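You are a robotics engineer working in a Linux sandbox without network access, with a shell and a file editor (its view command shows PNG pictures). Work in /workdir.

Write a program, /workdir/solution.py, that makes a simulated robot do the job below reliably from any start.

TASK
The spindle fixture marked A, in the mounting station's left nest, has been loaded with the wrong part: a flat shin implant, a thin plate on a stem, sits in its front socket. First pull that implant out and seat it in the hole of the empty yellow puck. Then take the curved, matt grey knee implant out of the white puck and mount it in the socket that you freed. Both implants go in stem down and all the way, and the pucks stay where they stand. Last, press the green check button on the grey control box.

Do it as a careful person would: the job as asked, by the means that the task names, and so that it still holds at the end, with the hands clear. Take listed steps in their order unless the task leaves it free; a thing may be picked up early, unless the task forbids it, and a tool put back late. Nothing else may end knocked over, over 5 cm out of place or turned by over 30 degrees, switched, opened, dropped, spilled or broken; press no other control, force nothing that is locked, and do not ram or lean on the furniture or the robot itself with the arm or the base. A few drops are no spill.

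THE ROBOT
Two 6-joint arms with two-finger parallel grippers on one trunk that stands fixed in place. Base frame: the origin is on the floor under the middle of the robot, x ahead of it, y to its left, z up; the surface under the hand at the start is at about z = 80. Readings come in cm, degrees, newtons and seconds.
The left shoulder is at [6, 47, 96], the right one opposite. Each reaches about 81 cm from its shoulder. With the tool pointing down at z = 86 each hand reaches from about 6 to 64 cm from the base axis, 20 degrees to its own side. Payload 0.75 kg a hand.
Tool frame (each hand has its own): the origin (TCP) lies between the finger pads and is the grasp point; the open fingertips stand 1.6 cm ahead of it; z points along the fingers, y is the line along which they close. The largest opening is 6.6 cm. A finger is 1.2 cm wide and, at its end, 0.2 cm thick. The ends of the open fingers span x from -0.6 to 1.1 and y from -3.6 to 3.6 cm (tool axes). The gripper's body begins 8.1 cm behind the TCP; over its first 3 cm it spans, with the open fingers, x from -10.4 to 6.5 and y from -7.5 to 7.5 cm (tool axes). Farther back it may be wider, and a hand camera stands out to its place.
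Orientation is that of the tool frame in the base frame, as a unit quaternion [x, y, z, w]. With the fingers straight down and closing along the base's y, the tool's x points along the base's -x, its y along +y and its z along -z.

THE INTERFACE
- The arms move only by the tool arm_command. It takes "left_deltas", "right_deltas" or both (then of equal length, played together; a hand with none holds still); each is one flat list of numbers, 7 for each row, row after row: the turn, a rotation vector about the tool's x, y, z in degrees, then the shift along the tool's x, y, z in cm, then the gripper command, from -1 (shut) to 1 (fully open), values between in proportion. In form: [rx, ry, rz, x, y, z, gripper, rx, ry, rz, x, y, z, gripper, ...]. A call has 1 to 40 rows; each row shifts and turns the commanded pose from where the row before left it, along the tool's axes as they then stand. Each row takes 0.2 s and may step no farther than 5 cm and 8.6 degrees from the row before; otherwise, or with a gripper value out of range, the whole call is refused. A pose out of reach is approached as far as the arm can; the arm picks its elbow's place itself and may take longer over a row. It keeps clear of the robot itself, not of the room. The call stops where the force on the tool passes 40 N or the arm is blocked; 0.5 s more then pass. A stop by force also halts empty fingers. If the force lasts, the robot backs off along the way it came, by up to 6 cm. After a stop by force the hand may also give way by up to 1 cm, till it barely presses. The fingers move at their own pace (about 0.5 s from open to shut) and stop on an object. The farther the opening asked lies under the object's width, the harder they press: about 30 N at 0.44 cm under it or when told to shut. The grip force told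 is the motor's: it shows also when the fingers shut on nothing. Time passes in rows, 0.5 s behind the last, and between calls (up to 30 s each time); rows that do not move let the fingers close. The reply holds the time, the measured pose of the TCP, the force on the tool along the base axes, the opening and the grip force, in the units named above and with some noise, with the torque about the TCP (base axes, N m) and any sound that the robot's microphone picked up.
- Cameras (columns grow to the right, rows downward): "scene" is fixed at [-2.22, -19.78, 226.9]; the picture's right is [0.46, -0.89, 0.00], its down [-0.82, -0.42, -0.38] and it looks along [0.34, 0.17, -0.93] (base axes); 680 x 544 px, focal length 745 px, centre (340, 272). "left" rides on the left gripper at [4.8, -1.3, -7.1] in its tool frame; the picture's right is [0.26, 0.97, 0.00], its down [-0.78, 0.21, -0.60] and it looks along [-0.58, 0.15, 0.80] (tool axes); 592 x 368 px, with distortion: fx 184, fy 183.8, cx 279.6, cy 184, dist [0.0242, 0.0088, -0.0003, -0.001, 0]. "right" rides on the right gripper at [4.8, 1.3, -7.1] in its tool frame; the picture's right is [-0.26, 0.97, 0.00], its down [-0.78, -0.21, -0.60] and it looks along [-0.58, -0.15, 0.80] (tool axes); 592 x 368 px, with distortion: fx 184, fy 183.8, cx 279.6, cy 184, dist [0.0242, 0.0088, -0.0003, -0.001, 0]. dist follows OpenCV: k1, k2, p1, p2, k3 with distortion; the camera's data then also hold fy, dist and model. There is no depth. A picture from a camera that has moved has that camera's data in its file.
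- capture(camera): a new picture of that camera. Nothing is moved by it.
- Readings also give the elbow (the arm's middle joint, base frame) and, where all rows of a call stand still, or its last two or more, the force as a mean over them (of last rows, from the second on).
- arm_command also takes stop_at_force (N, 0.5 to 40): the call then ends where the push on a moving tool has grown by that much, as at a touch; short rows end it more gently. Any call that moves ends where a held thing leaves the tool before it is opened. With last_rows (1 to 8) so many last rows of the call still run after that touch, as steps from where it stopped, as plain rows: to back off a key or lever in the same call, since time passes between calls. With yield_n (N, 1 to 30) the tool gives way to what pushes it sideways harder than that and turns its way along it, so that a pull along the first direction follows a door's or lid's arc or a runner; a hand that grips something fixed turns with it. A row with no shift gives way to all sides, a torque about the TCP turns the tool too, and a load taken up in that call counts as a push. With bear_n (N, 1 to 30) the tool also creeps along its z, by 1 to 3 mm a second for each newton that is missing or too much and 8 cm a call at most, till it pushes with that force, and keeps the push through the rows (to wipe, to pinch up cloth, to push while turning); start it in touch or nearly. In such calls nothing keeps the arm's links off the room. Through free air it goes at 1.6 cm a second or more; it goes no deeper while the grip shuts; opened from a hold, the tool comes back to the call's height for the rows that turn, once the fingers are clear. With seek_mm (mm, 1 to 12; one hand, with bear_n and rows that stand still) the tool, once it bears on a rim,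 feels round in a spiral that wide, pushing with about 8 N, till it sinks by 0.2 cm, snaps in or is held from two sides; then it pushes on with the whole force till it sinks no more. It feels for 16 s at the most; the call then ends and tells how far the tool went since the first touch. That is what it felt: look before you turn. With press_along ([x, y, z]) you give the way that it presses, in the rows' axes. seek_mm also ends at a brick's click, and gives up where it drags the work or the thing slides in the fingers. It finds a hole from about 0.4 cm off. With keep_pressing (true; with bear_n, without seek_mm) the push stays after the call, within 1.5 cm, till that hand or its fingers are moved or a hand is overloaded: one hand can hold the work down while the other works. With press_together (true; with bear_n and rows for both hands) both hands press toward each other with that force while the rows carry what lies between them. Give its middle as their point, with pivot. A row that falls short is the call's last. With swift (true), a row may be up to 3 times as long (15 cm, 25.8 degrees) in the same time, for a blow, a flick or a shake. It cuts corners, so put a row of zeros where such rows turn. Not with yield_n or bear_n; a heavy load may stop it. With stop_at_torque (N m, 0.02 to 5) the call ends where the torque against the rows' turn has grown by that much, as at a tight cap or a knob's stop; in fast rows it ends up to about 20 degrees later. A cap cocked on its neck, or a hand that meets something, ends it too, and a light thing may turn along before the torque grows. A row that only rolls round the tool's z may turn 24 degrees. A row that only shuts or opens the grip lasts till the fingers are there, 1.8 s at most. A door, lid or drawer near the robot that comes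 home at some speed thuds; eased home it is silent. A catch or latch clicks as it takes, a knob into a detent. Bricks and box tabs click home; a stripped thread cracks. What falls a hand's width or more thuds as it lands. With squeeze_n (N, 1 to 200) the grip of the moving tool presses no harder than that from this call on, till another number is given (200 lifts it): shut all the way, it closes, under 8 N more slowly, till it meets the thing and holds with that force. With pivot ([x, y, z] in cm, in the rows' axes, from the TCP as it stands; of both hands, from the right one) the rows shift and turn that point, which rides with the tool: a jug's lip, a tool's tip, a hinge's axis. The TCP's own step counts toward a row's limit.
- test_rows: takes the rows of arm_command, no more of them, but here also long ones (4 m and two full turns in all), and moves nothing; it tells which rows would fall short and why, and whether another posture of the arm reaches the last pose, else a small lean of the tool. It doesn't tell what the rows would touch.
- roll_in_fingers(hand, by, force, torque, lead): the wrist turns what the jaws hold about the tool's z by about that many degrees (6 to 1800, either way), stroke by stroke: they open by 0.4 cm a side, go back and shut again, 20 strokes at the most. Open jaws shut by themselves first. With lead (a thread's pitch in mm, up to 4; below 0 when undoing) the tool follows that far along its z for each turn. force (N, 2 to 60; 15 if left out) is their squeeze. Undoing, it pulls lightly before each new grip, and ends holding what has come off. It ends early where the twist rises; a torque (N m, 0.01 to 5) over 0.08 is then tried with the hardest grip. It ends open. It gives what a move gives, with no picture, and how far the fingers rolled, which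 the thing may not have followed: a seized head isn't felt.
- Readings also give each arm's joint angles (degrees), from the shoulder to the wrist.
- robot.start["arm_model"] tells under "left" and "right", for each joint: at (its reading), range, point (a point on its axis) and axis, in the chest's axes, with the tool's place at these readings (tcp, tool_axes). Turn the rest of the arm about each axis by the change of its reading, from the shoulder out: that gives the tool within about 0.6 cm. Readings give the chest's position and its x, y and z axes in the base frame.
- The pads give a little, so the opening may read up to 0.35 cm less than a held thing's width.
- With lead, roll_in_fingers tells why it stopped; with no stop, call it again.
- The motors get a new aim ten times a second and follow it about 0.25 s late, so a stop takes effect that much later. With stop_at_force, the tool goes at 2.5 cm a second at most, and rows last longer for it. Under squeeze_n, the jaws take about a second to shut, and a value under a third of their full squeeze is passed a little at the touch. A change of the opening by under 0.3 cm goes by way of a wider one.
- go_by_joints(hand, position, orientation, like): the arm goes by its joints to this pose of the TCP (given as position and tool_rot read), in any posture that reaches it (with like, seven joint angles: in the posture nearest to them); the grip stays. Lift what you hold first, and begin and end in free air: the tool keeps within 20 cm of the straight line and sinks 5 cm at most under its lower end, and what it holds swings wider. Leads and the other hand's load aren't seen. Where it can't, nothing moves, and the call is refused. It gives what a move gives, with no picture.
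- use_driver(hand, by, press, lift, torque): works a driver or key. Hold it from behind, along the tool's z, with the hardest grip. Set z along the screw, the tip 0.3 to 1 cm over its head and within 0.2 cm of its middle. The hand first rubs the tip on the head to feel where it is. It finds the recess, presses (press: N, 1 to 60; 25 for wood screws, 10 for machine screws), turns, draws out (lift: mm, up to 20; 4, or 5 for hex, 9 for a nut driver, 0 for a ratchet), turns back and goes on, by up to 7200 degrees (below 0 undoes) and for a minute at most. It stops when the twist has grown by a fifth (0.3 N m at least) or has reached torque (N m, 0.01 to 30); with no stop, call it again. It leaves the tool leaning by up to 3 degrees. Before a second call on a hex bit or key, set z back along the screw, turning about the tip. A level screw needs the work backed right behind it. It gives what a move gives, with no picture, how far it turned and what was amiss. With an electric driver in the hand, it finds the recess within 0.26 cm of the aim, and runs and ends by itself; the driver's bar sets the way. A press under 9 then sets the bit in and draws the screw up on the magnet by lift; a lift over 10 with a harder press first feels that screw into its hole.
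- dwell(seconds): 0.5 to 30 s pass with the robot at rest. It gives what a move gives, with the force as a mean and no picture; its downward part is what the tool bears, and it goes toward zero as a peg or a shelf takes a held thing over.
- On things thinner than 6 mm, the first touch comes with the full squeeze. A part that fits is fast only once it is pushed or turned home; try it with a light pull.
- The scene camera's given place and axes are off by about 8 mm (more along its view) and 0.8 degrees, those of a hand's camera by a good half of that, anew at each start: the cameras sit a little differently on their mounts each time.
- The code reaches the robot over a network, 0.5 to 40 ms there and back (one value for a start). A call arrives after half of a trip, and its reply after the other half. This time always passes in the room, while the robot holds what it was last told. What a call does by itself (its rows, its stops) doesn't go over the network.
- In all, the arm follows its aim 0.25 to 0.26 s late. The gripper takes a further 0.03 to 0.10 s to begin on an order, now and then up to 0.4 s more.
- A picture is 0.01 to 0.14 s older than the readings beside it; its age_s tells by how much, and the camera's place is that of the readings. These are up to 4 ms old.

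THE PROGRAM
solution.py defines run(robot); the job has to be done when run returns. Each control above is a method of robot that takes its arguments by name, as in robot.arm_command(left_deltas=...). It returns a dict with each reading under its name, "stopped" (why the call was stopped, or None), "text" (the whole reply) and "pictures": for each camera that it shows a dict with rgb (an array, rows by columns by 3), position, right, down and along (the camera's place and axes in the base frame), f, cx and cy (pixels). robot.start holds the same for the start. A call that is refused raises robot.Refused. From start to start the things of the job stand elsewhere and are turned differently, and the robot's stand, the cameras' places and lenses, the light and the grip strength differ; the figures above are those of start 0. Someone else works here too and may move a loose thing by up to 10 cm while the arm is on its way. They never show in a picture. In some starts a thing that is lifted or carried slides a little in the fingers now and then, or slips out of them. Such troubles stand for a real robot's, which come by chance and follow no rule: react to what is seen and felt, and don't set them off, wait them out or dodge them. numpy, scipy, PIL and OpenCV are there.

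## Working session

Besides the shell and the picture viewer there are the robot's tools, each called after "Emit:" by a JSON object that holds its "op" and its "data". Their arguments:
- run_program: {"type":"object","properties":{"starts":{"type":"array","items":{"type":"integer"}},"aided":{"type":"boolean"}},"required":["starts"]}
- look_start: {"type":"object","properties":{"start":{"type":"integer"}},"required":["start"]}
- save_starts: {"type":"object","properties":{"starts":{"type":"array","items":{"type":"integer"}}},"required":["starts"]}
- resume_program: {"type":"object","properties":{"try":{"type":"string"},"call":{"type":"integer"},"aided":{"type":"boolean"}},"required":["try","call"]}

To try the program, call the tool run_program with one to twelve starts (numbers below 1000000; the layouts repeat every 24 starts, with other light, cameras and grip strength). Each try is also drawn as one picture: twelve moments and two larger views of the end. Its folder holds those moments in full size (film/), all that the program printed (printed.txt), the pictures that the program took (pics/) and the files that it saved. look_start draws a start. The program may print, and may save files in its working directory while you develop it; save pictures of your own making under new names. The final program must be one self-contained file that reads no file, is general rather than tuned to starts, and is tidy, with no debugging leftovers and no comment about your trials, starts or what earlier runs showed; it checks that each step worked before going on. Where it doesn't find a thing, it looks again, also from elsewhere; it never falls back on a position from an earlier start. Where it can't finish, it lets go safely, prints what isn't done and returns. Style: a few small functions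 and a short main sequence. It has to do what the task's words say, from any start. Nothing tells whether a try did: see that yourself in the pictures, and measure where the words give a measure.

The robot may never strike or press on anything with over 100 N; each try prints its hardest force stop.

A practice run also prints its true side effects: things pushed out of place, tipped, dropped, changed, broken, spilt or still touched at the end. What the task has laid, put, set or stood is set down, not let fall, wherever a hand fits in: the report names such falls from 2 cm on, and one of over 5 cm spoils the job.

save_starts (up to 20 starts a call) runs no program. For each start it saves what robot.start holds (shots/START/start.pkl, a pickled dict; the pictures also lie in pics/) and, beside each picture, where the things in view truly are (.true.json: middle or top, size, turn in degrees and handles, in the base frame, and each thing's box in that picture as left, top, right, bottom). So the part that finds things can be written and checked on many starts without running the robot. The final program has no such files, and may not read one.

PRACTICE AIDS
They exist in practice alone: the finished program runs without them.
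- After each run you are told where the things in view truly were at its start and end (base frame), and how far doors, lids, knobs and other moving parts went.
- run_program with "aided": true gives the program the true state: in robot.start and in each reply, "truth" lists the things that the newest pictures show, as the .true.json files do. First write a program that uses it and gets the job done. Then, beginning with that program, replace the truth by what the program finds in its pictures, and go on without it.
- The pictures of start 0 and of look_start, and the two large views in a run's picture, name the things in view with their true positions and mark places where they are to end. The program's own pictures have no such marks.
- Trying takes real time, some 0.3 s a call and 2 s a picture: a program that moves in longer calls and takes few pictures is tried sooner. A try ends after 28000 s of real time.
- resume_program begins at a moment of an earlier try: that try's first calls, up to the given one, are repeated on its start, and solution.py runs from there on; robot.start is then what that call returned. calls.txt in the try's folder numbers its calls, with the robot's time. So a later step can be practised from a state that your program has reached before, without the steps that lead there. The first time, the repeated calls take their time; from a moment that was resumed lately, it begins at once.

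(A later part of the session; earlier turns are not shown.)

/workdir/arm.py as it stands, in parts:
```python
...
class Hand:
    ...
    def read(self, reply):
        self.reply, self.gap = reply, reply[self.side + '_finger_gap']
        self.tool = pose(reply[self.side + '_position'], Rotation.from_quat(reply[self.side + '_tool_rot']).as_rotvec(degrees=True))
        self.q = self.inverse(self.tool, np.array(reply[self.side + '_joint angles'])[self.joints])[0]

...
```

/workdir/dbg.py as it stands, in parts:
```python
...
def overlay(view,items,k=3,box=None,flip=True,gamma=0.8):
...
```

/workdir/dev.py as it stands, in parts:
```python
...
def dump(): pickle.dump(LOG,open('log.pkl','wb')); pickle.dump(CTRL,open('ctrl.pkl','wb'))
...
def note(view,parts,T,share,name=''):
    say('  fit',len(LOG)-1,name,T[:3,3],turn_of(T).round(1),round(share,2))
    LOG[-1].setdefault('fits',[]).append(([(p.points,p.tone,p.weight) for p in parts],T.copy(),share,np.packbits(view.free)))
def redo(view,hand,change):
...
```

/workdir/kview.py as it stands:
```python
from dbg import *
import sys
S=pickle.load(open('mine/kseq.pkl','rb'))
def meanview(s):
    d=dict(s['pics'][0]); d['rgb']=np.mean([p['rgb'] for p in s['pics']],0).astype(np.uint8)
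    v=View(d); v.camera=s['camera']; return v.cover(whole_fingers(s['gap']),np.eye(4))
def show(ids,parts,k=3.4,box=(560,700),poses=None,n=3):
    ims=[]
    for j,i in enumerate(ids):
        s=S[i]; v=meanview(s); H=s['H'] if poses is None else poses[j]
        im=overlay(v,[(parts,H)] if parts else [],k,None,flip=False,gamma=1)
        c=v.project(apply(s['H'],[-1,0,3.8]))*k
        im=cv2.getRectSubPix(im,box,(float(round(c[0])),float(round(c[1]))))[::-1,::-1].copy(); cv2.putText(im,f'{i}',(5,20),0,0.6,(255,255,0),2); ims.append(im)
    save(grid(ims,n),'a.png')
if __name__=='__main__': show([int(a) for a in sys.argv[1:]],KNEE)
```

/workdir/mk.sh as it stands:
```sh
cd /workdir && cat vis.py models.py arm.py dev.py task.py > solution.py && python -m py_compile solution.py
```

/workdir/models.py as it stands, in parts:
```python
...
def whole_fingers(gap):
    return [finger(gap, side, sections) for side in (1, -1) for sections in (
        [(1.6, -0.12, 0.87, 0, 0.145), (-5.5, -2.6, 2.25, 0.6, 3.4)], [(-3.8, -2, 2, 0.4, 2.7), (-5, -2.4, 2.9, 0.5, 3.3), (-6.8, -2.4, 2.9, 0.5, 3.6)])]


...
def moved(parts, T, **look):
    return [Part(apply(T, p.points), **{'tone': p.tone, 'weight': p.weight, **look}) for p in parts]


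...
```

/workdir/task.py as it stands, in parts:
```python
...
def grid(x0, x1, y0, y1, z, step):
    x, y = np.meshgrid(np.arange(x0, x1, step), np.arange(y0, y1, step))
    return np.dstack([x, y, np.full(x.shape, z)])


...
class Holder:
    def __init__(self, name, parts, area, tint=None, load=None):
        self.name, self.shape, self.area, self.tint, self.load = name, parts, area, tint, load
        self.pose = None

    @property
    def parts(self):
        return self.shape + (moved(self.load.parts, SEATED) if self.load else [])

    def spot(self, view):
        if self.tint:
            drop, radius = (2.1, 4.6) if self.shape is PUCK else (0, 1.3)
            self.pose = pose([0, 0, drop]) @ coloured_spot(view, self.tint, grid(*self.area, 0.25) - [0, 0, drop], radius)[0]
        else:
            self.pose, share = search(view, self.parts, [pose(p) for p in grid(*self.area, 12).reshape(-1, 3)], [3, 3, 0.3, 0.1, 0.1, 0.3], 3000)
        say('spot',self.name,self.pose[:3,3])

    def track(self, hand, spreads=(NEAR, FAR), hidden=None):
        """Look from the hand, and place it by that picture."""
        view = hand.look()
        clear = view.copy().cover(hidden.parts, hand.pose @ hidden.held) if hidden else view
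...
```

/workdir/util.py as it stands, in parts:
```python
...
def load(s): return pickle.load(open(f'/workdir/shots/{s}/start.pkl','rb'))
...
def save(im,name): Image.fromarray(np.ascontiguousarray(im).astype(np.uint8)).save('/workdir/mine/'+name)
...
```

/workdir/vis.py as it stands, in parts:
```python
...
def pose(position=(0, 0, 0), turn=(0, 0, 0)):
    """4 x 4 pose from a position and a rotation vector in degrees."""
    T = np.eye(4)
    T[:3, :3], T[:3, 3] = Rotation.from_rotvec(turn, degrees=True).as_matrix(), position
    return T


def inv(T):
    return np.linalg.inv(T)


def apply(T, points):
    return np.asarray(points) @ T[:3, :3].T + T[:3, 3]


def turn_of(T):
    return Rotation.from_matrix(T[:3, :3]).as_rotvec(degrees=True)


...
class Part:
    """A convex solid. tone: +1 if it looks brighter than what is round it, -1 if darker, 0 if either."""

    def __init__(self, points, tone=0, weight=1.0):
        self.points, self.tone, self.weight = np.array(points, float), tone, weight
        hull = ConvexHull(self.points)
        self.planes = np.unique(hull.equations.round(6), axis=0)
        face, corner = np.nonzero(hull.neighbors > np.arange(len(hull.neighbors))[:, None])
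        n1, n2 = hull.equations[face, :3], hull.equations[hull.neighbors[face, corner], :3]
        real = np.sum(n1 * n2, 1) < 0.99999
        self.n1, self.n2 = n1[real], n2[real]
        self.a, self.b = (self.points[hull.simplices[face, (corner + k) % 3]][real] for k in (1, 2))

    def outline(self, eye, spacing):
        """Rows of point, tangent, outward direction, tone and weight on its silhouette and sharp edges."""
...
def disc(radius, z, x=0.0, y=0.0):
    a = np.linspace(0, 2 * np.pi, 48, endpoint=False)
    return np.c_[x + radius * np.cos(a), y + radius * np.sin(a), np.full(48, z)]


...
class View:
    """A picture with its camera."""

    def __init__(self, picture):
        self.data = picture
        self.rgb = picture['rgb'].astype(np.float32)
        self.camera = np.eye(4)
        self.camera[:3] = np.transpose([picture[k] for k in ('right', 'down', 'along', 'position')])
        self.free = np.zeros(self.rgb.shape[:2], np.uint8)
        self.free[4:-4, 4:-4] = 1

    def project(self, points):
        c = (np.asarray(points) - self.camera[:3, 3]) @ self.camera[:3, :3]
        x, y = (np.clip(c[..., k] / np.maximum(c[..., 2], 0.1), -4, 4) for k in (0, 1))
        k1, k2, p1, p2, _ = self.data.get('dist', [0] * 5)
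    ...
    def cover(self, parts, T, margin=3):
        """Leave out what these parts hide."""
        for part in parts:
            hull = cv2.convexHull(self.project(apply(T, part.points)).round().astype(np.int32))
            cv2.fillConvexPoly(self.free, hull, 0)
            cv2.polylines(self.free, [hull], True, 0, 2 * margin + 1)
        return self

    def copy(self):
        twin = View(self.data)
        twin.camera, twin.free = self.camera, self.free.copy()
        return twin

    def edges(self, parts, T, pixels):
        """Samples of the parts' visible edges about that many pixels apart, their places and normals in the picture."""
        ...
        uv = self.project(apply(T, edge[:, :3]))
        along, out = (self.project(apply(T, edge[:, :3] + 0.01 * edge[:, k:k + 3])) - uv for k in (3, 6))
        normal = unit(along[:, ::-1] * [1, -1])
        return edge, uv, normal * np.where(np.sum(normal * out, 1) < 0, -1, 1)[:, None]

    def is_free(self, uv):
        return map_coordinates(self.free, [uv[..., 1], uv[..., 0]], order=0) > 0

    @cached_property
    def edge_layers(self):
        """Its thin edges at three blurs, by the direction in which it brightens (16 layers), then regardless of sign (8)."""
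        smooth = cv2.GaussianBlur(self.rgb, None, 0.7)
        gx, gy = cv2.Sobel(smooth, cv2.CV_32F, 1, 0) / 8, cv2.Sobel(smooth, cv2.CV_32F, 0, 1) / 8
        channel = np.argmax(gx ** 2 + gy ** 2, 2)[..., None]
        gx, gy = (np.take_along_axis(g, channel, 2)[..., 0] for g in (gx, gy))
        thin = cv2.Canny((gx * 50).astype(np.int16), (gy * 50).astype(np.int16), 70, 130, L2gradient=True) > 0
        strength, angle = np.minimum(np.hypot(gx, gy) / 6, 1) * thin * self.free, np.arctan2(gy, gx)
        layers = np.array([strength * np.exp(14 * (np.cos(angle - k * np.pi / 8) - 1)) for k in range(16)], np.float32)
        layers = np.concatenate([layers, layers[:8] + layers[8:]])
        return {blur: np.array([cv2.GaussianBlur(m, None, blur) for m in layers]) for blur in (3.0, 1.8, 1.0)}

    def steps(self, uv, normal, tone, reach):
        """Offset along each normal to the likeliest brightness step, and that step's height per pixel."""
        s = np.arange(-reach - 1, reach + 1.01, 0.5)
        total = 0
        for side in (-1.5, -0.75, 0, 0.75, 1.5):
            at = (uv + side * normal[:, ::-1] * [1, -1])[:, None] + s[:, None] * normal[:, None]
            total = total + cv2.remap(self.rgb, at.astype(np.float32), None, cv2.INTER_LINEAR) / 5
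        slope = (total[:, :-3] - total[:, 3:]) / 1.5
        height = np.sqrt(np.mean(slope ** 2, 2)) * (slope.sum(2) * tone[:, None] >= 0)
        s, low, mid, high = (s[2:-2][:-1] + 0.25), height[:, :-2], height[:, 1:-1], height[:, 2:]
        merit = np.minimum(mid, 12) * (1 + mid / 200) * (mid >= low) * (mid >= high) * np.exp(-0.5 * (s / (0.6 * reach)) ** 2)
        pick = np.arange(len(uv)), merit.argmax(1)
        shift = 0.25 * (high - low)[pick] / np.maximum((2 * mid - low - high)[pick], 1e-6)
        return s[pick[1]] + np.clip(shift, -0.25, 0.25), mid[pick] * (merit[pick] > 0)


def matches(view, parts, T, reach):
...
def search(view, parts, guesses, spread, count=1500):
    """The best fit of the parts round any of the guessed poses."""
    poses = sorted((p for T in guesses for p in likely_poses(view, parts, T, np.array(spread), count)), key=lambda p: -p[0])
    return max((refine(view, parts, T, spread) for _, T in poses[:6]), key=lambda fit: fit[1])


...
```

View /workdir/mine/a.png

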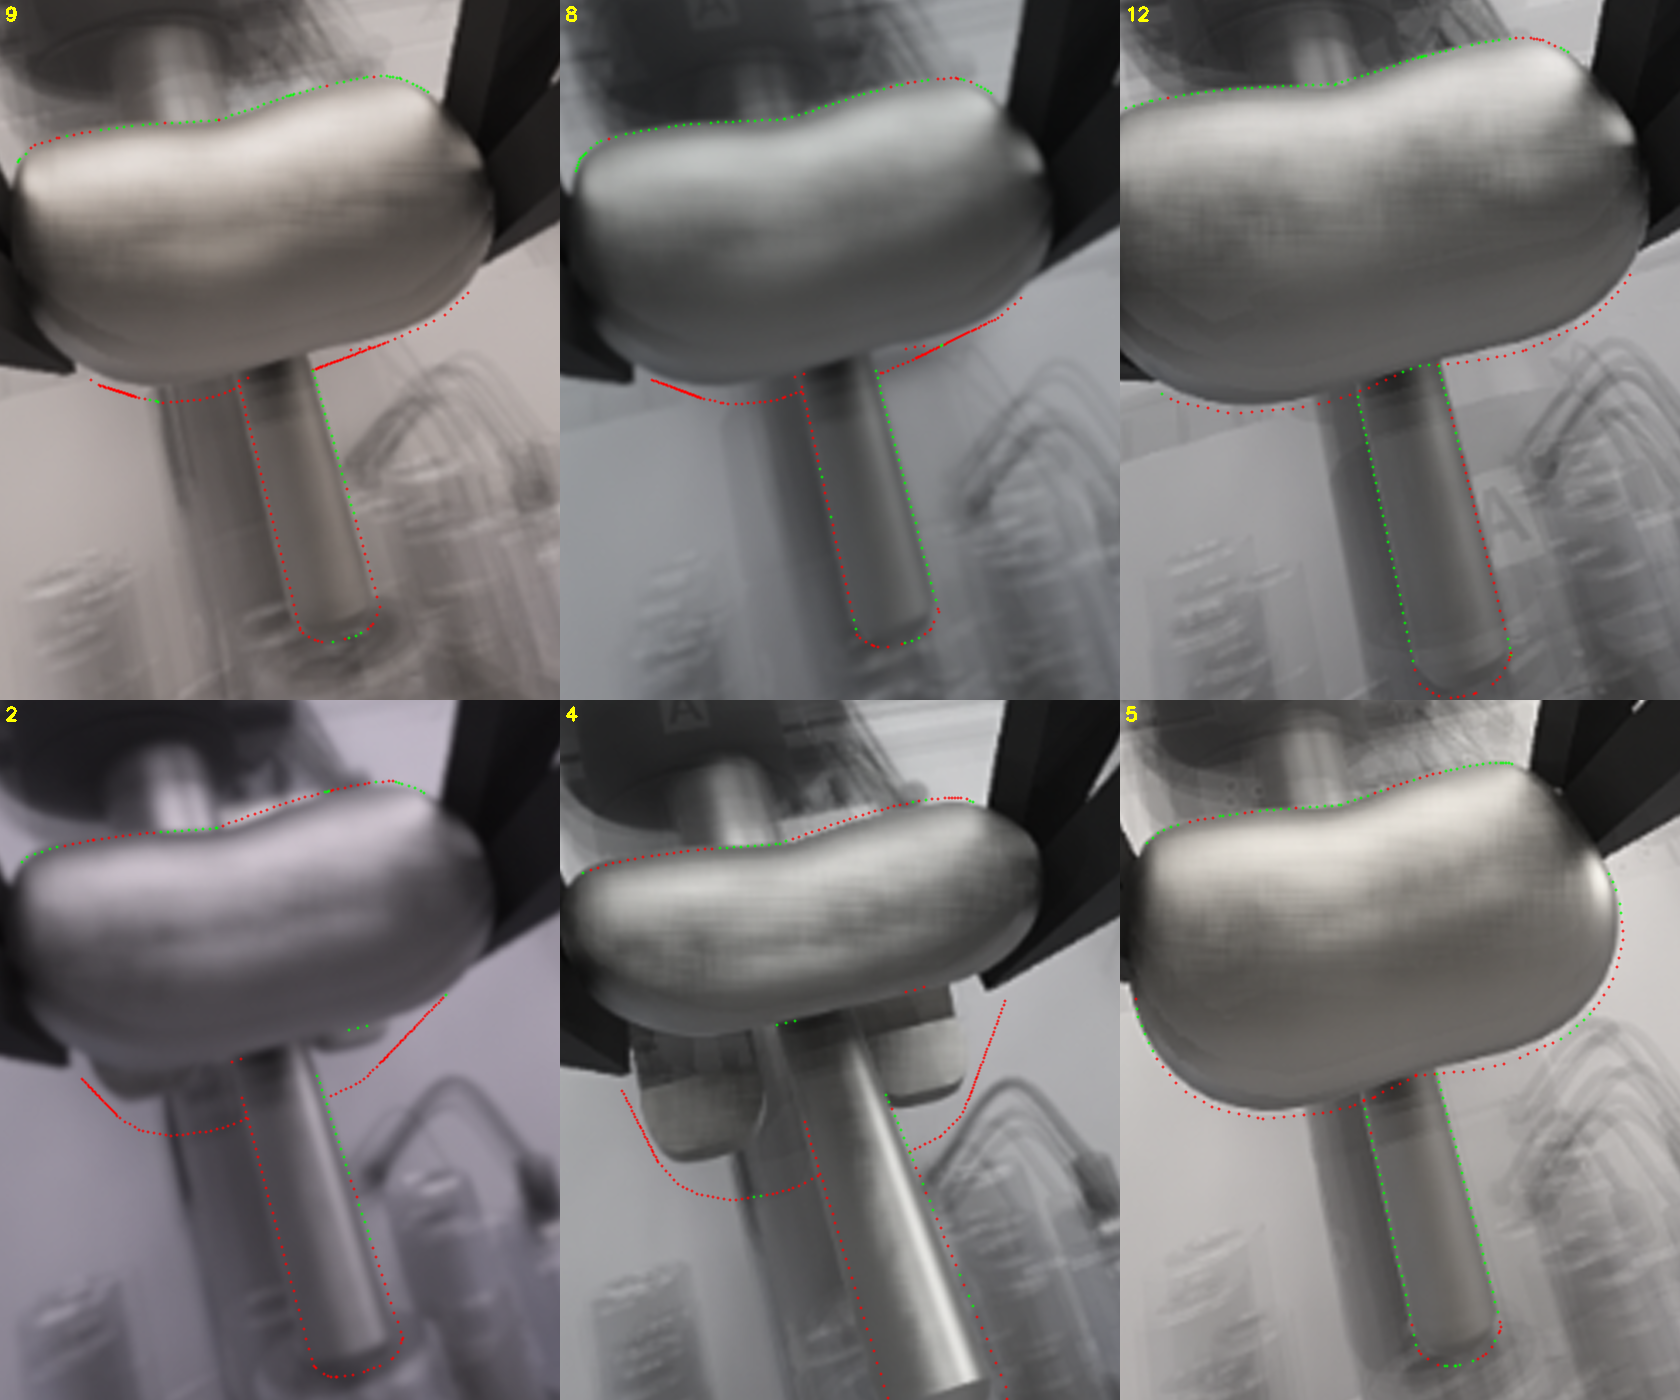

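```bash
cd /workdir && cat > kback.py <<'E'
from kview import *
# unwrap: for each sequence, show the picture on the near (or far) side of the cylinder r, as (y, angle)
ims=[]
for i,far,r in ((9,0,2.75),(5,0,2.75),(4,0,2.6),(4,1,2.5),(2,1,2.5),(3,1,2.5)):
    s=S[i]; v=meanview(s)
    y,a=np.meshgrid(np.linspace(3.2,-3.2,641),np.radians(np.linspace(20,-50,351)))
    P=np.dstack([(1 if far else -1)*r*np.cos(a)-0.03,y,4.97+r*np.sin(a)])
    im=cv2.remap(v.rgb,v.project(apply(s['H'],P)).astype(np.float32),None,cv2.INTER_CUBIC).clip(0,255).astype(np.uint8)
    for d in range(20,-51,-10): im[(20-d)*5,::6]=(255,255,0); cv2.putText(im,str(d),(2,(20-d)*5),0,0.4,(255,255,0),1)
    for yy in range(-3,4): im[::6,320-yy*100]=(0,255,255)
    cv2.putText(im,f'{i} far{far}',(500,20),0,0.6,(255,0,0),2); ims.append(im)
save(grid(ims,2),'a.png')
E
python kback.py
```

```text
(no output)
```

View /workdir/mine/a.png

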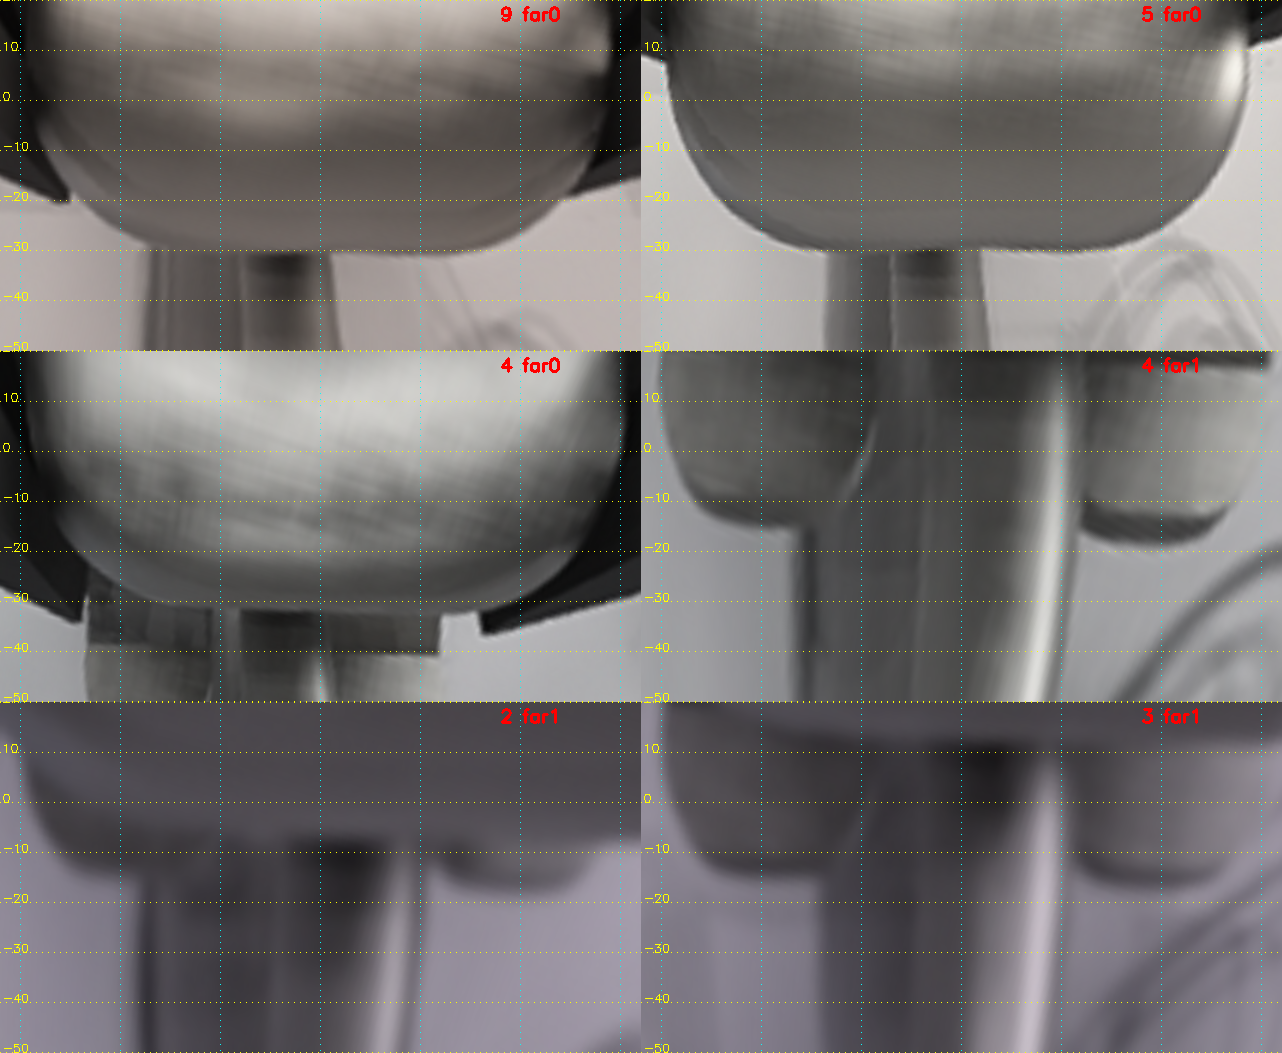

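```bash
cd /workdir && python - <<'E'
import re
s=open('vis.py').read()
s=s.replace('''    """A convex solid. tone: +1 if it looks brighter than what is round it, -1 if darker, 0 if either."""

    def __init__(self, points, tone=0, weight=1.0):
        self.points, self.tone, self.weight = np.array(points, float), tone, weight''','''    """A convex solid. tone: +1 if it looks brighter than what is round it, -1 if darker, 0 if either.

    Edges longer than span only bridge a hollow of the real thing."""

    def __init__(self, points, tone=0, weight=1.0, span=np.inf):
        self.points, self.tone, self.weight, self.span = np.array(points, float), tone, weight, span''')
s=s.replace('''        real = np.sum(n1 * n2, 1) < 0.99999
        self.n1, self.n2 = n1[real], n2[real]
        self.a, self.b = (self.points[hull.simplices[face, (corner + k) % 3]][real] for k in (1, 2))''','''        a, b = (self.points[hull.simplices[face, (corner + k) % 3]] for k in (1, 2))
        real = (np.sum(n1 * n2, 1) < 0.99999) & (np.linalg.norm(b - a, axis=1) < span)
        self.n1, self.n2, self.a, self.b = n1[real], n2[real], a[real], b[real]''')
open('vis.py','w').write(s)
s=open('models.py').read()
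s=s.replace("{'tone': p.tone, 'weight': p.weight, **look}","{'tone': p.tone, 'weight': p.weight, 'span': p.span, **look}")
open('models.py','w').write(s)
s=open('dev.py').read()
s=s.replace("(p.points,p.tone,p.weight)","(p.points,p.tone,p.weight,p.span)")
open('dev.py','w').write(s)
E
cat > kfit.py <<'E'
from kview import *
from scipy.spatial import cKDTree
P0=dict(cx=-0.03,cz=4.97,r0=2.56,r1=2.67,r2=2.8,r3=2.84,r4=2.84,r5=2.8,r6=2.67,
 a1=-30,y1=1.3,q1=2.7, a2=-28.5,y2=1.8,q2=2.7, y3=2.2,q3=2.7, y4=2.5,q4=2.65, y5=2.83,q5=2.55, y6=2.95,q6=2.5,
 f1=196,fy=1.95,w1=0.35,w2=0.7,w3=0.94,fr=2.5,rs=0.58,tz=0.02,ch=0.12)
SIG={k:(1.5 if k in('a1','a2','f1') else 0.04 if k in('cx','cz','rs','tz','ch') or k[0]=='r' else 0.12) for k in P0}
def knee(p):
    def arch(rows):
        a,y,r=np.transpose(rows); return np.c_[p['cx']-r*np.cos(np.radians(a)),y,p['cz']+r*np.sin(np.radians(a))]
    prof=[(-0.6,p['r0']),(0.6,p['r1']),(1.2,p['r2']),(1.8,p['r3']),(2.35,p['r4']),(2.7,p['r5']),(2.92,p['r6']),(2.98,2.46)]
    body=[(a,y,r) for a in range(10,181,10) for y,r in prof if y>1 or a<130]+[(0,0.9*y,r-0.15) for y,r in prof]
    foot=[(a,p['fy']+k*w,p['fr']) for a,w in ((p['f1'],p['w1']),(p['f1']-3,p['w2']),(p['f1']-8,p['w3'])) for k in (1,-1)]
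    rim=[(p['a1'],p['y1'],p['q1']),(p['a2'],p['y2'],p['q2']),(-25,p['y3'],p['q3']),(-20,p['y4'],p['q4']),(-10,p['y5'],p['q5']),(0,p['y6'],p['q6']),(10,2.98,2.46),(20,2.7,2.4),(-20,1.8,2.8),(-10,2.2,2.83),(0,2.5,2.83),(10,2.5,2.83),(-15,2,2.2)]
    st=Part(np.vstack([disc(p['rs']-p['ch'],p['tz']),disc(p['rs'],p['tz']+p['ch']),disc(p['rs'],5.6)]),weight=2)
    return [Part(arch(body+foot)*[1,k,1],span=1.3) for k in (1,-1)]+[Part(np.vstack([arch(rim)*[1,k,1] for k in (1,-1)])),st]
def targets(v,parts,H,reach):
    edge,uv,n,off,tr=matches(v,parts,H,reach); k=tr>0.2
    return (uv+off[:,None]*n)[k],tr[k]
def dist(v,parts,H,q):
    e,uv,n=v.edges(parts,H,1.0); j=cKDTree(uv).query(q)[1]; return np.sum((q-uv[j])*n[j],1)
if __name__=='__main__':
    ids=[0,1,2,4,5,6,7,8,9,11,12]
    V={i:meanview(S[i]) for i in ids}; X={i:np.zeros(6) for i in ids}; p=dict(P0); keys=list(P0); ps=np.array([.03,.03,.03,.5,.5,.5])
    C=pose([0,0,3.9]); Hof=lambda i,x: S[i]['H']@C@pose(x[:3],x[3:])@inv(C)
    for reach in (4,3,2,2,2):
        parts=knee(p); pert=[knee({**p,k:p[k]+SIG[k]*0.2}) for k in keys]; n=len(keys)+6*len(ids); A=np.zeros((n,n)); b=np.zeros(n); rr=[]
        for m,i in enumerate(ids):
            H=Hof(i,X[i]); q,tr=targets(V[i],parts,H,reach); d=dist(V[i],parts,H,q); J=np.zeros((len(q),n))
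            for k,pp in enumerate(pert): J[:,k]=(d-dist(V[i],pp,H,q))/0.2
            for k in range(6): J[:,len(keys)+6*m+k]=(d-dist(V[i],parts,Hof(i,X[i]+np.eye(6)[k]*ps*0.3),q))/0.3
            w=0.5*tr/(1+(d/(reach/3))**2)**2*(np.abs(J).max(1)<6); A+=J.T@(w[:,None]*J); b+=J.T@(w*d); rr.append(np.median(abs(d)))
        x0=np.r_[[(p[k]-P0[k])/SIG[k] for k in keys],np.concatenate([X[i]/ps for i in ids])]
        dx=np.linalg.solve(A+np.eye(n),b-x0)
        for k,key in enumerate(keys): p[key]+=dx[k]*SIG[key]
        for m,i in enumerate(ids): X[i]+=dx[len(keys)+6*m:][:6]*ps
        print(reach,np.round(rr,2))
    print({k:round(v,3) for k,v in p.items()}); print(np.array([X[i] for i in ids]))
    pickle.dump(p,open('mine/kp.pkl','wb'))
    show([9,8,12,2,4,5],knee(p),poses=[Hof(i,X[i]) for i in (9,8,12,2,4,5)])
E
time python kfit.py
```

```text
4 [0.74 0.86 1.33 1.45 0.6  0.53 0.64 0.86 0.95 0.67 0.84]
3 [0.39 0.33 0.72 0.97 0.19 0.21 0.27 0.33 0.34 0.26 0.26]
2 [0.22 0.19 0.42 0.71 0.2  0.11 0.18 0.22 0.17 0.2  0.15]
2 [0.25 0.17 0.38 0.67 0.2  0.1  0.14 0.2  0.15 0.2  0.13]
2 [0.25 0.17 0.33 0.6  0.2  0.1  0.14 0.17 0.14 0.19 0.14]
{'cx': np.float64(-0.027), 'cz': np.float64(4.989), 'r0': np.float64(2.561), 'r1': np.float64(2.67), 'r2': np.float64(2.824), 'r3': np.float64(2.859), 'r4': np.float64(2.856), 'r5': np.float64(2.802), 'r6': np.float64(2.654), 'a1': np.float64(-31.43), 'y1': np.float64(1.361), 'q1': np.float64(2.699), 'a2': np.float64(-29.148), 'y2': np.float64(1.819), 'q2': np.float64(2.71), 'y3': np.float64(2.185), 'q3': np.float64(2.702), 'y4': np.float64(2.501), 'q4': np.float64(2.638), 'y5': np.float64(2.827), 'q5': np.float64(2.577), 'y6': np.float64(2.97), 'q6': np.float64(2.505), 'f1': np.float64(196.161), 'fy': np.float64(1.891), 'w1': np.float64(0.37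), 'w2': np.float64(0.698), 'w3': np.float64(0.866), 'fr': np.float64(2.522), 'rs': np.float64(0.602), 'tz': np.float64(0.021), 'ch': np.float64(0.135)}
[[-0.    0.01  0.04 -0.23  0.35 -0.1 ]
 [-0.01  0.02  0.02  0.04  0.03 -0.06]
 [ 0.01  0.01 -0.03  0.98 -0.26  0.13]
 [ 0.01  0.02 -0.    0.72 -0.29  0.13]
 [ 0.    0.02  0.    0.03 -0.05  0.01]
 [-0.    0.01  0.02 -0.13  0.16 -0.14]
 [ 0.   -0.01  0.    0.07  0.02  0.06]
 [-0.    0.02 -0.02  0.08 -0.3  -0.13]
 [ 0.01  0.03 -0.01  0.66  0.    0.08]
 [-0.01  0.01 -0.01  0.02 -0.01  0.01]
 [ 0.01 -0.02 -0.02 -0.1   0.04  0.05]]
real	0m9.157s
user	0m14.601s
sys	0m0.164s
```

View /workdir/mine/a.png

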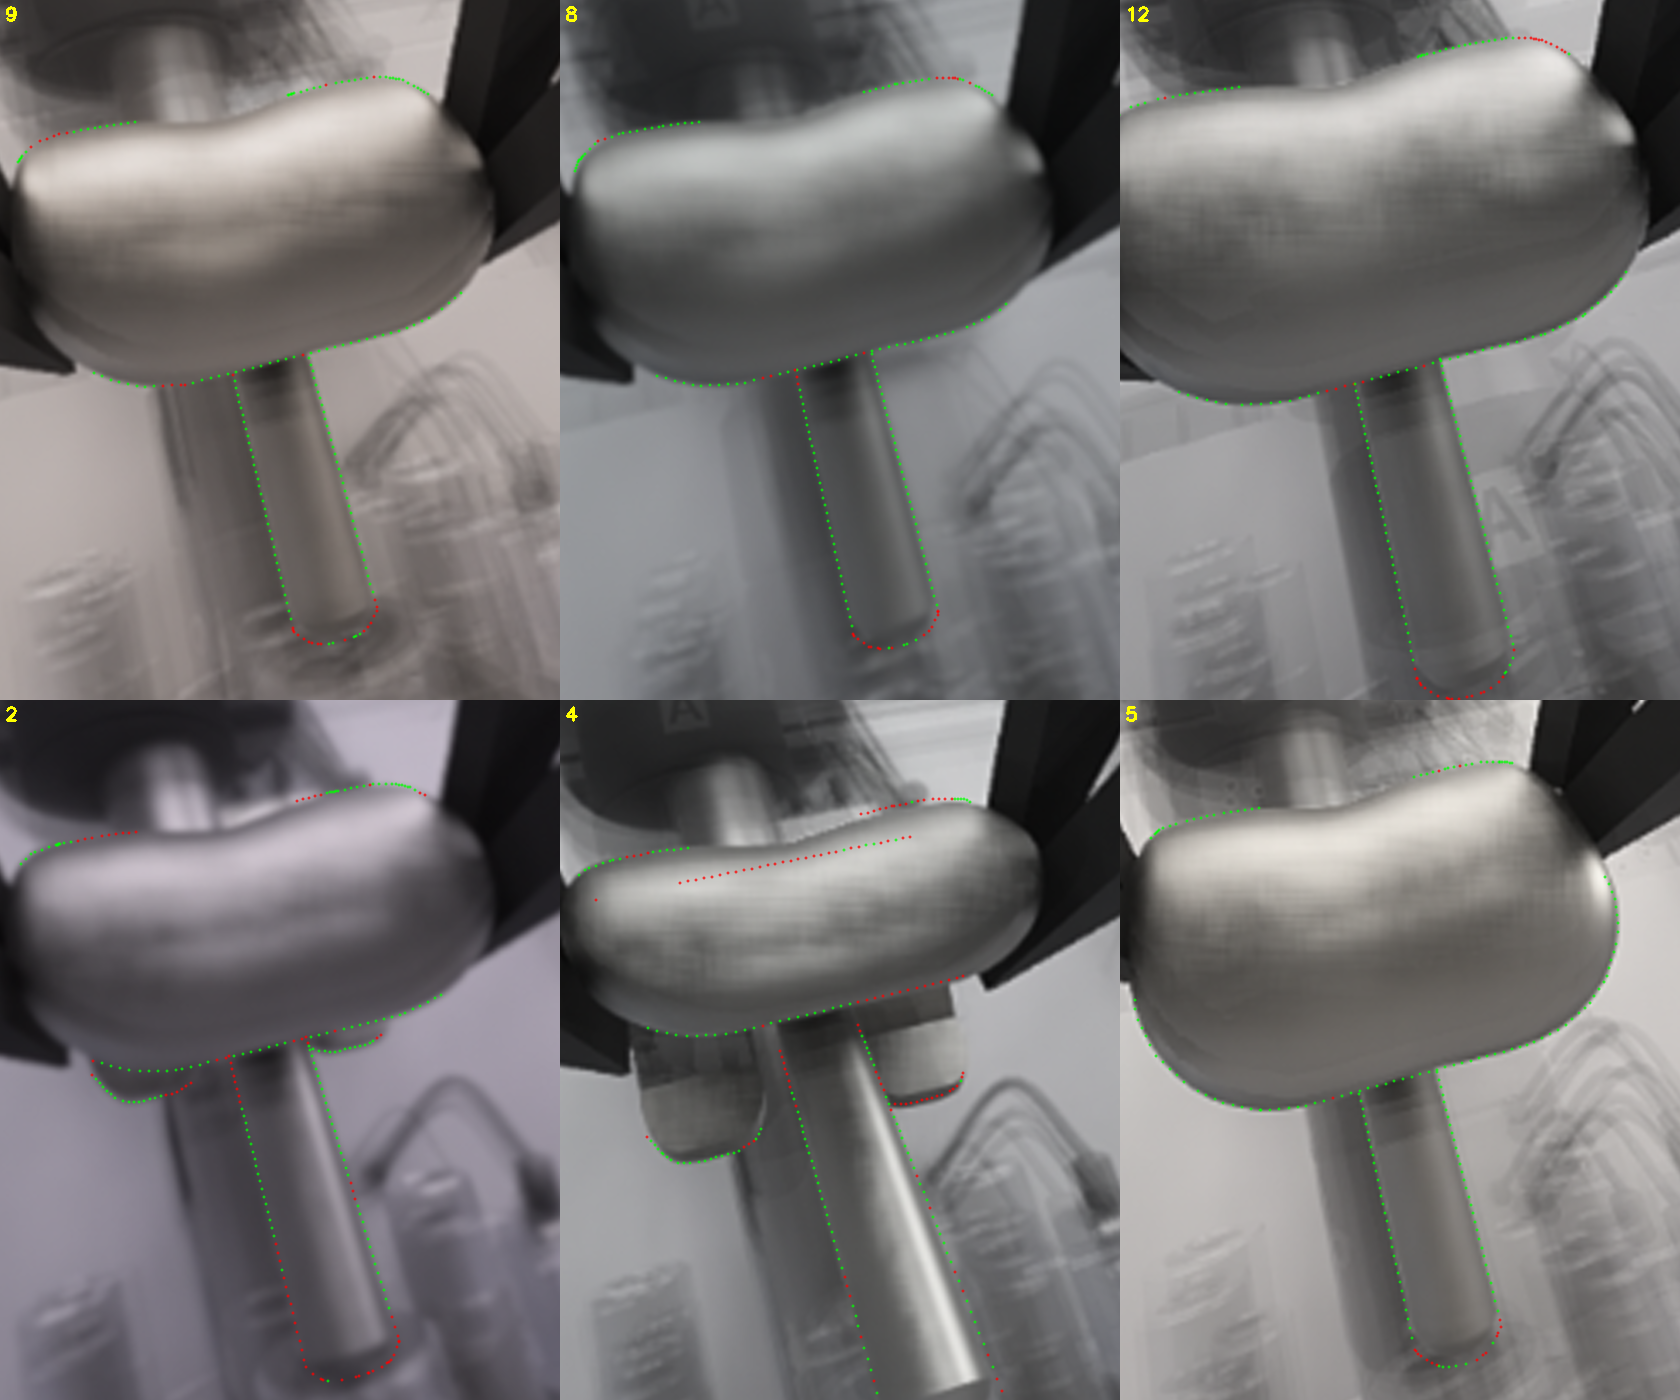

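```bash
cd /workdir && python - <<'E'
s=open('kfit.py').read()
s=s.replace("body=[(a,y,r) for a in range(10,181,10) for y,r in prof if y>1 or a<130]+[(0,0.9*y,r-0.15) for y,r in prof]",
"body=[(a,y,r+p['rb']*np.sin(np.radians(2*a))) for a in range(0,181,10) for y,r in prof if y>1 or a<130]+[(-15,0.8*y,r-0.2) for y,r in prof]")
s=s.replace("(10,2.98,2.46),(20,2.7,2.4),(-20,1.8,2.8),(-10,2.2,2.83),(0,2.5,2.83),(10,2.5,2.83),(-15,2,2.2)]","(8,2.8,2.46),(-20,1.8,2.8),(-10,2.3,2.8),(-15,2,2.2)]")
s=s.replace("span=1.3","span=1.9").replace("P0=dict(","P0=dict(rb=0.0,").replace("print({k:round(v,3)","print({k:round(float(v),3)")
open('kfit.py','w').write(s)
s=open('vis.py').read()
s=s.replace('''    """A picture with its camera."""

    def __init__(self, picture):
        self.data = picture
        self.rgb = picture['rgb'].astype(np.float32)
''','''    """A picture with its camera. With further frames, edges count by how many of the frames show them."""

    def __init__(self, picture):
        self.data = picture
        self.frames = [picture['rgb'].astype(np.float32)]
''')
s=s.replace("self.free = np.zeros(self.rgb.shape[:2], np.uint8)","self.free = np.zeros(picture['rgb'].shape[:2], np.uint8)")
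s=s.replace('''    def copy(self):
        twin = View(self.data)
        twin.camera, twin.free = self.camera, self.free.copy()
''','''    @property
    def rgb(self):
        return self.frames[-1]

    def copy(self, frames=None):
        twin = View(self.data)
        twin.camera, twin.free, twin.frames = self.camera, self.free.copy(), frames or self.frames
''')
a=s.index("    @cached_property"); b=s.index("    def steps(")
s=s[:a]+'''    @cached_property
    def edge_layers(self):
        """Its thin edges at three blurs, by the direction in which it brightens (16 layers), then regardless of sign (8)."""
        layers = np.zeros((16, *self.free.shape), np.float32)
        for rgb in self.frames:
            smooth = cv2.GaussianBlur(rgb, None, 0.7)
            gx, gy = cv2.Sobel(smooth, cv2.CV_32F, 1, 0) / 8, cv2.Sobel(smooth, cv2.CV_32F, 0, 1) / 8
            channel = np.argmax(gx ** 2 + gy ** 2, 2)[..., None]
            gx, gy = (np.take_along_axis(g, channel, 2)[..., 0] for g in (gx, gy))
            thin = cv2.Canny((gx * 50).astype(np.int16), (gy * 50).astype(np.int16), 70, 130, L2gradient=True) * self.free > 0
            strength, angle = np.minimum(np.hypot(gx, gy)[thin] / 6, 1), np.arctan2(gy, gx)[thin]
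            layers[:, thin] += strength * np.exp(14 * (np.cos(angle - np.arange(16)[:, None] * np.pi / 8) - 1)) / len(self.frames)
        layers = np.concatenate([layers, layers[:8] + layers[8:]])
        return {blur: np.array([cv2.GaussianBlur(m, None, blur) for m in layers]) for blur in (3.0, 1.8, 1.0)}

'''+s[b:]
a=s.index("        total = 0\n"); b=s.index("        s, low, mid, high")
s=s[:a]+'''        lines = [((uv + side * normal[:, ::-1] * [1, -1])[:, None] + s[:, None] * normal[:, None]).astype(np.float32)
                 for side in (-1.5, -0.75, 0, 0.75, 1.5)]
        across = np.array([np.mean([cv2.remap(rgb, at, None, cv2.INTER_LINEAR) for at in lines], 0) for rgb in self.frames])
        slope = (across[:, :, :-3] - across[:, :, 3:]) / 1.5
        height = np.mean(np.sqrt(np.sqrt(np.mean(slope ** 2, 3)) * (slope.sum(3) * tone[:, None] >= 0)), 0) ** 2
'''+s[b:]
open('vis.py','w').write(s)
E
python kfit.py | head -8
cat > kev.py <<'E'
from kfit import *
import time
p=pickle.load(open('mine/kp.pkl','rb')); K=knee(p)
PIN=pose([-2.15,0,6.0])
KP=moved(K,inv(PIN))
def measure(v,nom):
    base=nom@PIN
    G=[base@pose([0,0,-d],[0,r,0]) for d in (0.3,1.3) for r in (3,15,27,39)]
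    T,sh=search(v,KP,G,[0.2,0.07,0.3,1,3.2,1],2500)
    return T@inv(PIN),sh
if __name__=='__main__':
  for i,s in enumerate(S):
    out=[]
    for sel in ([0],[1],[0,1,2],[1,2,3],slice(4,7),slice(7,10)):
        pics=[s['pics'][k] for k in sel] if isinstance(sel,list) else s['pics'][sel]
        if not pics: continue
        v=View(pics[0]); v.camera=s['camera']; v.cover(whole_fingers(s['gap']),np.eye(4)); v=v.copy([q['rgb'].astype(np.float32) for q in pics])
        t=time.time(); T,sh=measure(v,s['nom']); D=inv(s['H'])@T
        out.append(f"{D[0,3]:+.2f} {D[1,3]:+.2f} {D[2,3]:+.2f} {turn_of(D)[1]:+4.1f} {sh:.2f}")
    print(f'{i:2}',' | '.join(out))
  print(time.time()-t)
E
python kev.py
```

```text
4 [0.74 0.91 1.3  1.22 0.59 0.52 0.64 0.71 0.87 0.65 0.72]
3 [0.5  0.4  0.69 0.85 0.22 0.21 0.29 0.34 0.33 0.23 0.25]
2 [0.29 0.19 0.4  0.62 0.22 0.11 0.18 0.25 0.17 0.21 0.17]
2 [0.28 0.18 0.38 0.5  0.21 0.11 0.16 0.22 0.14 0.19 0.15]
2 [0.28 0.18 0.34 0.41 0.21 0.11 0.14 0.21 0.15 0.21 0.15]
{'rb': 0.008, 'cx': -0.022, 'cz': 4.979, 'r0': 2.536, 'r1': 2.673, 'r2': 2.821, 'r3': 2.862, 'r4': 2.858, 'r5': 2.806, 'r6': 2.655, 'a1': -31.259, 'y1': 1.36, 'q1': 2.698, 'a2': -29.068, 'y2': 1.818, 'q2': 2.704, 'y3': 2.18, 'q3': 2.694, 'y4': 2.492, 'q4': 2.646, 'y5': 2.822, 'q5': 2.577, 'y6': 2.973, 'q6': 2.537, 'f1': 196.141, 'fy': 1.895, 'w1': 0.354, 'w2': 0.679, 'w3': 0.883, 'fr': 2.508, 'rs': 0.602, 'tz': 0.025, 'ch': 0.13}
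[[-0.    0.01  0.04 -0.23  0.33 -0.07]
 [-0.01  0.02  0.02  0.03  0.05 -0.05]
 0 +0.20 -0.06 +0.10 -1.2 0.81 | +0.23 -0.03 +0.10 -1.3 0.75 | +0.21 -0.03 +0.10 -1.2 0.92 | +0.22 -0.03 +0.10 -1.3 0.90 | +0.17 -0.02 +0.09 -0.8 0.86 | -0.11 -0.02 -0.09 +4.3 0.78
 1 +0.06 -0.01 +0.04 -0.4 0.84 | +0.09 -0.06 +0.04 -0.5 0.74 | +0.07 +0.00 +0.04 -0.5 0.91 | +0.08 -0.02 +0.04 -0.4 0.84 | +0.09 +0.01 +0.05 -0.6 0.88 | +0.13 +0.01 +0.08 -1.1 0.88
 2 +0.16 +0.07 +0.01 -1.0 0.71 | +0.17 +0.07 +0.02 -1.0 0.70 | +0.13 +0.08 +0.00 -0.8 0.73 | -0.05 +0.12 -0.06 +0.0 0.77 | -0.17 +0.12 -0.10 +1.0 0.72 | +0.05 +0.08 -0.01 -0.1 0.80
 3 +0.12 +0.22 +0.05 -0.4 0.60 | +0.58 +0.11 +0.19 +0.2 0.63 | +0.58 +0.12 +0.19 +0.2 0.62 | +0.58 +0.10 +0.18 +0.3 0.64 | +0.45 +0.13 +0.20 -2.0 0.62 | -0.02 +0.09 +0.06 +6.0 0.62
 4 +0.24 +0.23 +0.10 -1.5 0.76 | +0.31 +0.20 +0.13 +0.6 0.73 | +0.26 +0.07 +0.10 +1.0 0.74 | +0.24 +0.08 +0.10 +1.4 0.70 | +0.97 +0.05 +0.15 -6.6 0.71 | +0.99 +0.04 +0.15 -7.0 0.67
 5 +0.19 -0.01 +0.04 -1.4 0.92 | +0.20 +0.00 +0.03 -1.4 0.83 | +0.20 -0.00 +0.04 -1.4 0.93 | +0.20 +0.00 +0.04 -1.4 0.93 | +0.19 -0.00 +0.03 -1.2 0.91 | +0.31 -0.02 +0.05 -1.9 0.85
 6 +0.19 -0.03 +0.08 -1.2 0.92 | +0.18 -0.04 +0.08 -1.3 0.87 | +0.19 -0.03 +0.08 -1.2 0.95 | +0.18 -0.02 +0.08 -1.1 0.94 | +0.18 -0.02 +0.08 -1.0 0.93 | +0.09 -0.02 +0.05 -0.4 0.92
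 7 +0.18 -0.02 +0.06 -1.3 0.78 | +0.21 -0.03 +0.06 -1.4 0.70 | +0.19 -0.01 +0.06 -1.3 0.85 | +0.19 -0.03 +0.06 -1.3 0.80 | +0.10 -0.03 +0.03 -0.6 0.81 | -0.06 -0.01 -0.10 +2.9 0.82
 8 +0.21 +0.00 +0.04 -1.5 0.86 | +0.22 +0.01 +0.04 -1.5 0.78 | +0.22 +0.01 +0.04 -1.6 0.91 | +0.22 +0.01 +0.03 -1.6 0.88 | +0.18 +0.00 +0.02 -1.2 0.90 | +0.02 +0.03 -0.03 +0.1 0.79
 9 +0.15 +0.03 +0.03 -1.0 0.90 | +0.17 +0.03 +0.03 -1.0 0.78 | +0.15 +0.04 +0.03 -0.9 0.93 | +0.15 +0.05 +0.03 -0.9 0.92 | -0.30 +0.10 -0.17 +4.1 0.78 | +0.19 +0.06 +0.05 -1.1 0.90
10 +0.27 -0.02 -0.07 -0.5 0.81 | +0.13 -0.02 +0.01 -1.3 0.90 | +0.13 -0.02 +0.01 -1.2 0.92 | +0.13 -0.02 +0.01 -1.2 0.95 | +0.14 -0.01 +0.01 -1.1 0.88 | -0.35 +0.03 -0.05 +2.1 0.77
11 -0.24 -0.21 -0.21 +5.2 0.61 | -0.04 -0.29 -0.17 +3.9 0.59 | +0.20 -0.00 +0.04 -1.4 0.72 | -0.06 +0.03 -0.17 +3.9 0.68 | +0.36 -0.06 +0.07 -2.4 0.73 | +0.33 -0.01 +0.07 -2.1 0.78
12 +0.16 -0.05 +0.02 -1.0 0.88 | +0.16 -0.05 +0.02 -1.0 0.82 | +0.16 -0.05 +0.02 -1.0 0.90 | +0.16 -0.04 +0.02 -1.0 0.93 | +0.16 -0.04 +0.01 -0.9 0.88 | -0.20 -0.06 -0.07 +1.6 0.80
13 +0.39 +0.08 +0.14 -3.6 0.81 | +0.38 +0.08 +0.14 -3.5 0.83 | +0.40 +0.06 +0.13 -3.6 0.88 | +0.40 +0.07 +0.14 -3.7 0.87 | +0.17 +0.10 +0.07 -1.8 0.84 | +0.08 +0.06 +0.04 -0.5 0.84
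0.9625949859619141
```

```bash
cd /workdir && python - <<'E'
import pickle
p=pickle.load(open('mine/kp.pkl','rb')); p['tz']=0.14; p['ch']=0.001; p['rs']=0.6; pickle.dump(p,open('mine/kp.pkl','wb'))
E
python kev.py; python -c "
from kev import *
s=S[4]; ims=[]
for i,j in ((4,0),(4,4),(11,0),(3,1)):
    s=S[i]; v=View(s['pics'][j]); v.camera=s['camera']; v.cover(whole_fingers(s['gap']),np.eye(4)); T,sh=measure(v,s['nom'])
    im=overlay(v,[(K,T)],3,None,flip=False,gamma=1); c=v.project(apply(s['H'],[-1,0,3.3]))*3
    ims.append(cv2.getRectSubPix(im,(480,700),(float(round(c[0])),float(round(c[1]))))[::-1,::-1].copy())
save(grid(ims,4),'a.png')"
```

```text
 0 +0.11 -0.05 +0.07 -0.7 0.75 | +0.11 -0.02 +0.07 -0.6 0.75 | +0.11 -0.02 +0.07 -0.6 0.89 | +0.10 -0.01 +0.07 -0.5 0.88 | +0.29 -0.03 +0.12 -1.6 0.85 | -0.26 -0.01 -0.12 +5.2 0.80
 1 -0.06 +0.02 +0.01 +0.3 0.80 | +0.20 -0.03 +0.07 -1.2 0.78 | -0.03 +0.01 +0.01 +0.1 0.88 | -0.06 +0.02 +0.01 +0.4 0.85 | +0.20 +0.01 +0.09 -1.4 0.82 | +0.24 -0.01 +0.11 -1.8 0.85
 2 +0.71 +0.09 +0.12 -0.7 0.67 | +0.01 +0.11 -0.04 -0.3 0.72 | +0.30 +0.04 +0.07 -1.8 0.68 | +0.32 +0.06 +0.07 -1.9 0.70 | +0.23 +0.07 +0.05 -1.1 0.70 | +0.23 +0.06 +0.05 -1.0 0.73
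 3 +1.47 -0.05 +0.11 -13.6 0.61 | +0.40 +0.15 +0.10 +1.0 0.60 | +0.41 +0.15 +0.11 +0.9 0.60 | +0.32 +0.16 +0.12 -1.7 0.61 | +0.32 +0.15 +0.12 -1.4 0.60 | -0.24 +0.13 -0.02 +3.5 0.64
 4 +0.07 +0.27 -0.01 -0.7 0.78 | +0.56 +0.18 -0.10 -4.5 0.67 | +1.21 +0.00 +0.31 -7.9 0.71 | +1.20 +0.01 +0.30 -7.7 0.71 | -0.29 +0.14 +0.32 +6.4 0.75 | +1.16 +0.01 +0.29 -7.3 0.69
 5 +0.11 -0.00 +0.02 -0.9 0.88 | +0.12 +0.01 +0.02 -0.8 0.81 | +0.11 +0.00 +0.02 -0.8 0.91 | +0.12 +0.01 +0.02 -0.8 0.89 | +0.28 -0.01 +0.05 -1.8 0.89 | +0.25 -0.01 +0.04 -1.5 0.89
 6 +0.07 -0.01 +0.05 -0.5 0.87 | +0.25 -0.04 +0.09 -1.6 0.84 | +0.06 -0.01 +0.05 -0.5 0.91 | +0.12 -0.01 +0.06 -0.8 0.89 | +0.23 -0.03 +0.09 -1.4 0.87 | +0.10 -0.02 +0.05 -0.3 0.88
 7 +0.04 -0.03 +0.02 -0.5 0.75 | -0.13 +0.19 -0.03 +0.8 0.62 | +0.07 -0.02 +0.03 -0.6 0.81 | +0.07 -0.01 +0.02 -0.5 0.77 | +0.25 -0.05 +0.08 -1.7 0.79 | -0.21 +0.01 -0.14 +3.7 0.83
 8 +0.08 +0.02 -0.00 -0.8 0.83 | +0.10 +0.04 +0.01 -0.8 0.76 | +0.12 +0.02 +0.01 -1.0 0.87 | +0.09 +0.04 -0.00 -0.8 0.83 | +0.30 -0.01 +0.06 -1.9 0.86 | +0.22 -0.01 +0.02 -1.0 0.77
 9 +0.01 +0.07 -0.00 -0.0 0.86 | +0.07 +0.05 +0.01 -0.4 0.72 | +0.02 +0.08 -0.00 -0.1 0.92 | +0.02 +0.08 -0.00 -0.1 0.90 | +0.30 +0.03 +0.07 -1.8 0.87 | +0.30 +0.05 +0.08 -1.9 0.90
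10 +0.17 -0.01 -0.08 +0.1 0.79 | +0.05 -0.01 +0.00 -0.8 0.88 | +0.06 -0.01 +0.00 -0.8 0.91 | +0.07 -0.01 +0.00 -0.9 0.93 | +0.13 -0.00 +0.00 -1.0 0.87 | -0.44 +0.04 -0.06 +2.7 0.79
11 -0.34 -0.20 -0.22 +5.6 0.60 | -0.02 +0.02 -0.00 +0.0 0.74 | -0.06 +0.04 -0.01 +0.2 0.77 | -0.09 +0.04 -0.01 +0.5 0.79 | +0.29 -0.05 +0.05 -1.9 0.77 | +0.26 -0.00 +0.05 -1.7 0.80
12 +0.08 -0.04 -0.00 -0.4 0.85 | +0.27 -0.06 +0.05 -1.7 0.79 | +0.08 -0.04 -0.00 -0.5 0.87 | +0.07 -0.04 -0.01 -0.4 0.90 | +0.24 -0.05 +0.04 -1.4 0.86 | -0.30 -0.02 -0.09 +2.2 0.80
13 +0.12 +0.09 -0.04 +0.6 0.76 | +0.47 +0.06 +0.17 -4.1 0.81 | +0.18 +0.09 -0.02 +0.1 0.78 | +0.50 +0.05 +0.18 -4.3 0.83 | +0.15 +0.08 +0.05 -1.6 0.85 | +0.21 +0.05 +0.07 -1.1 0.80
1.1952564716339111
```

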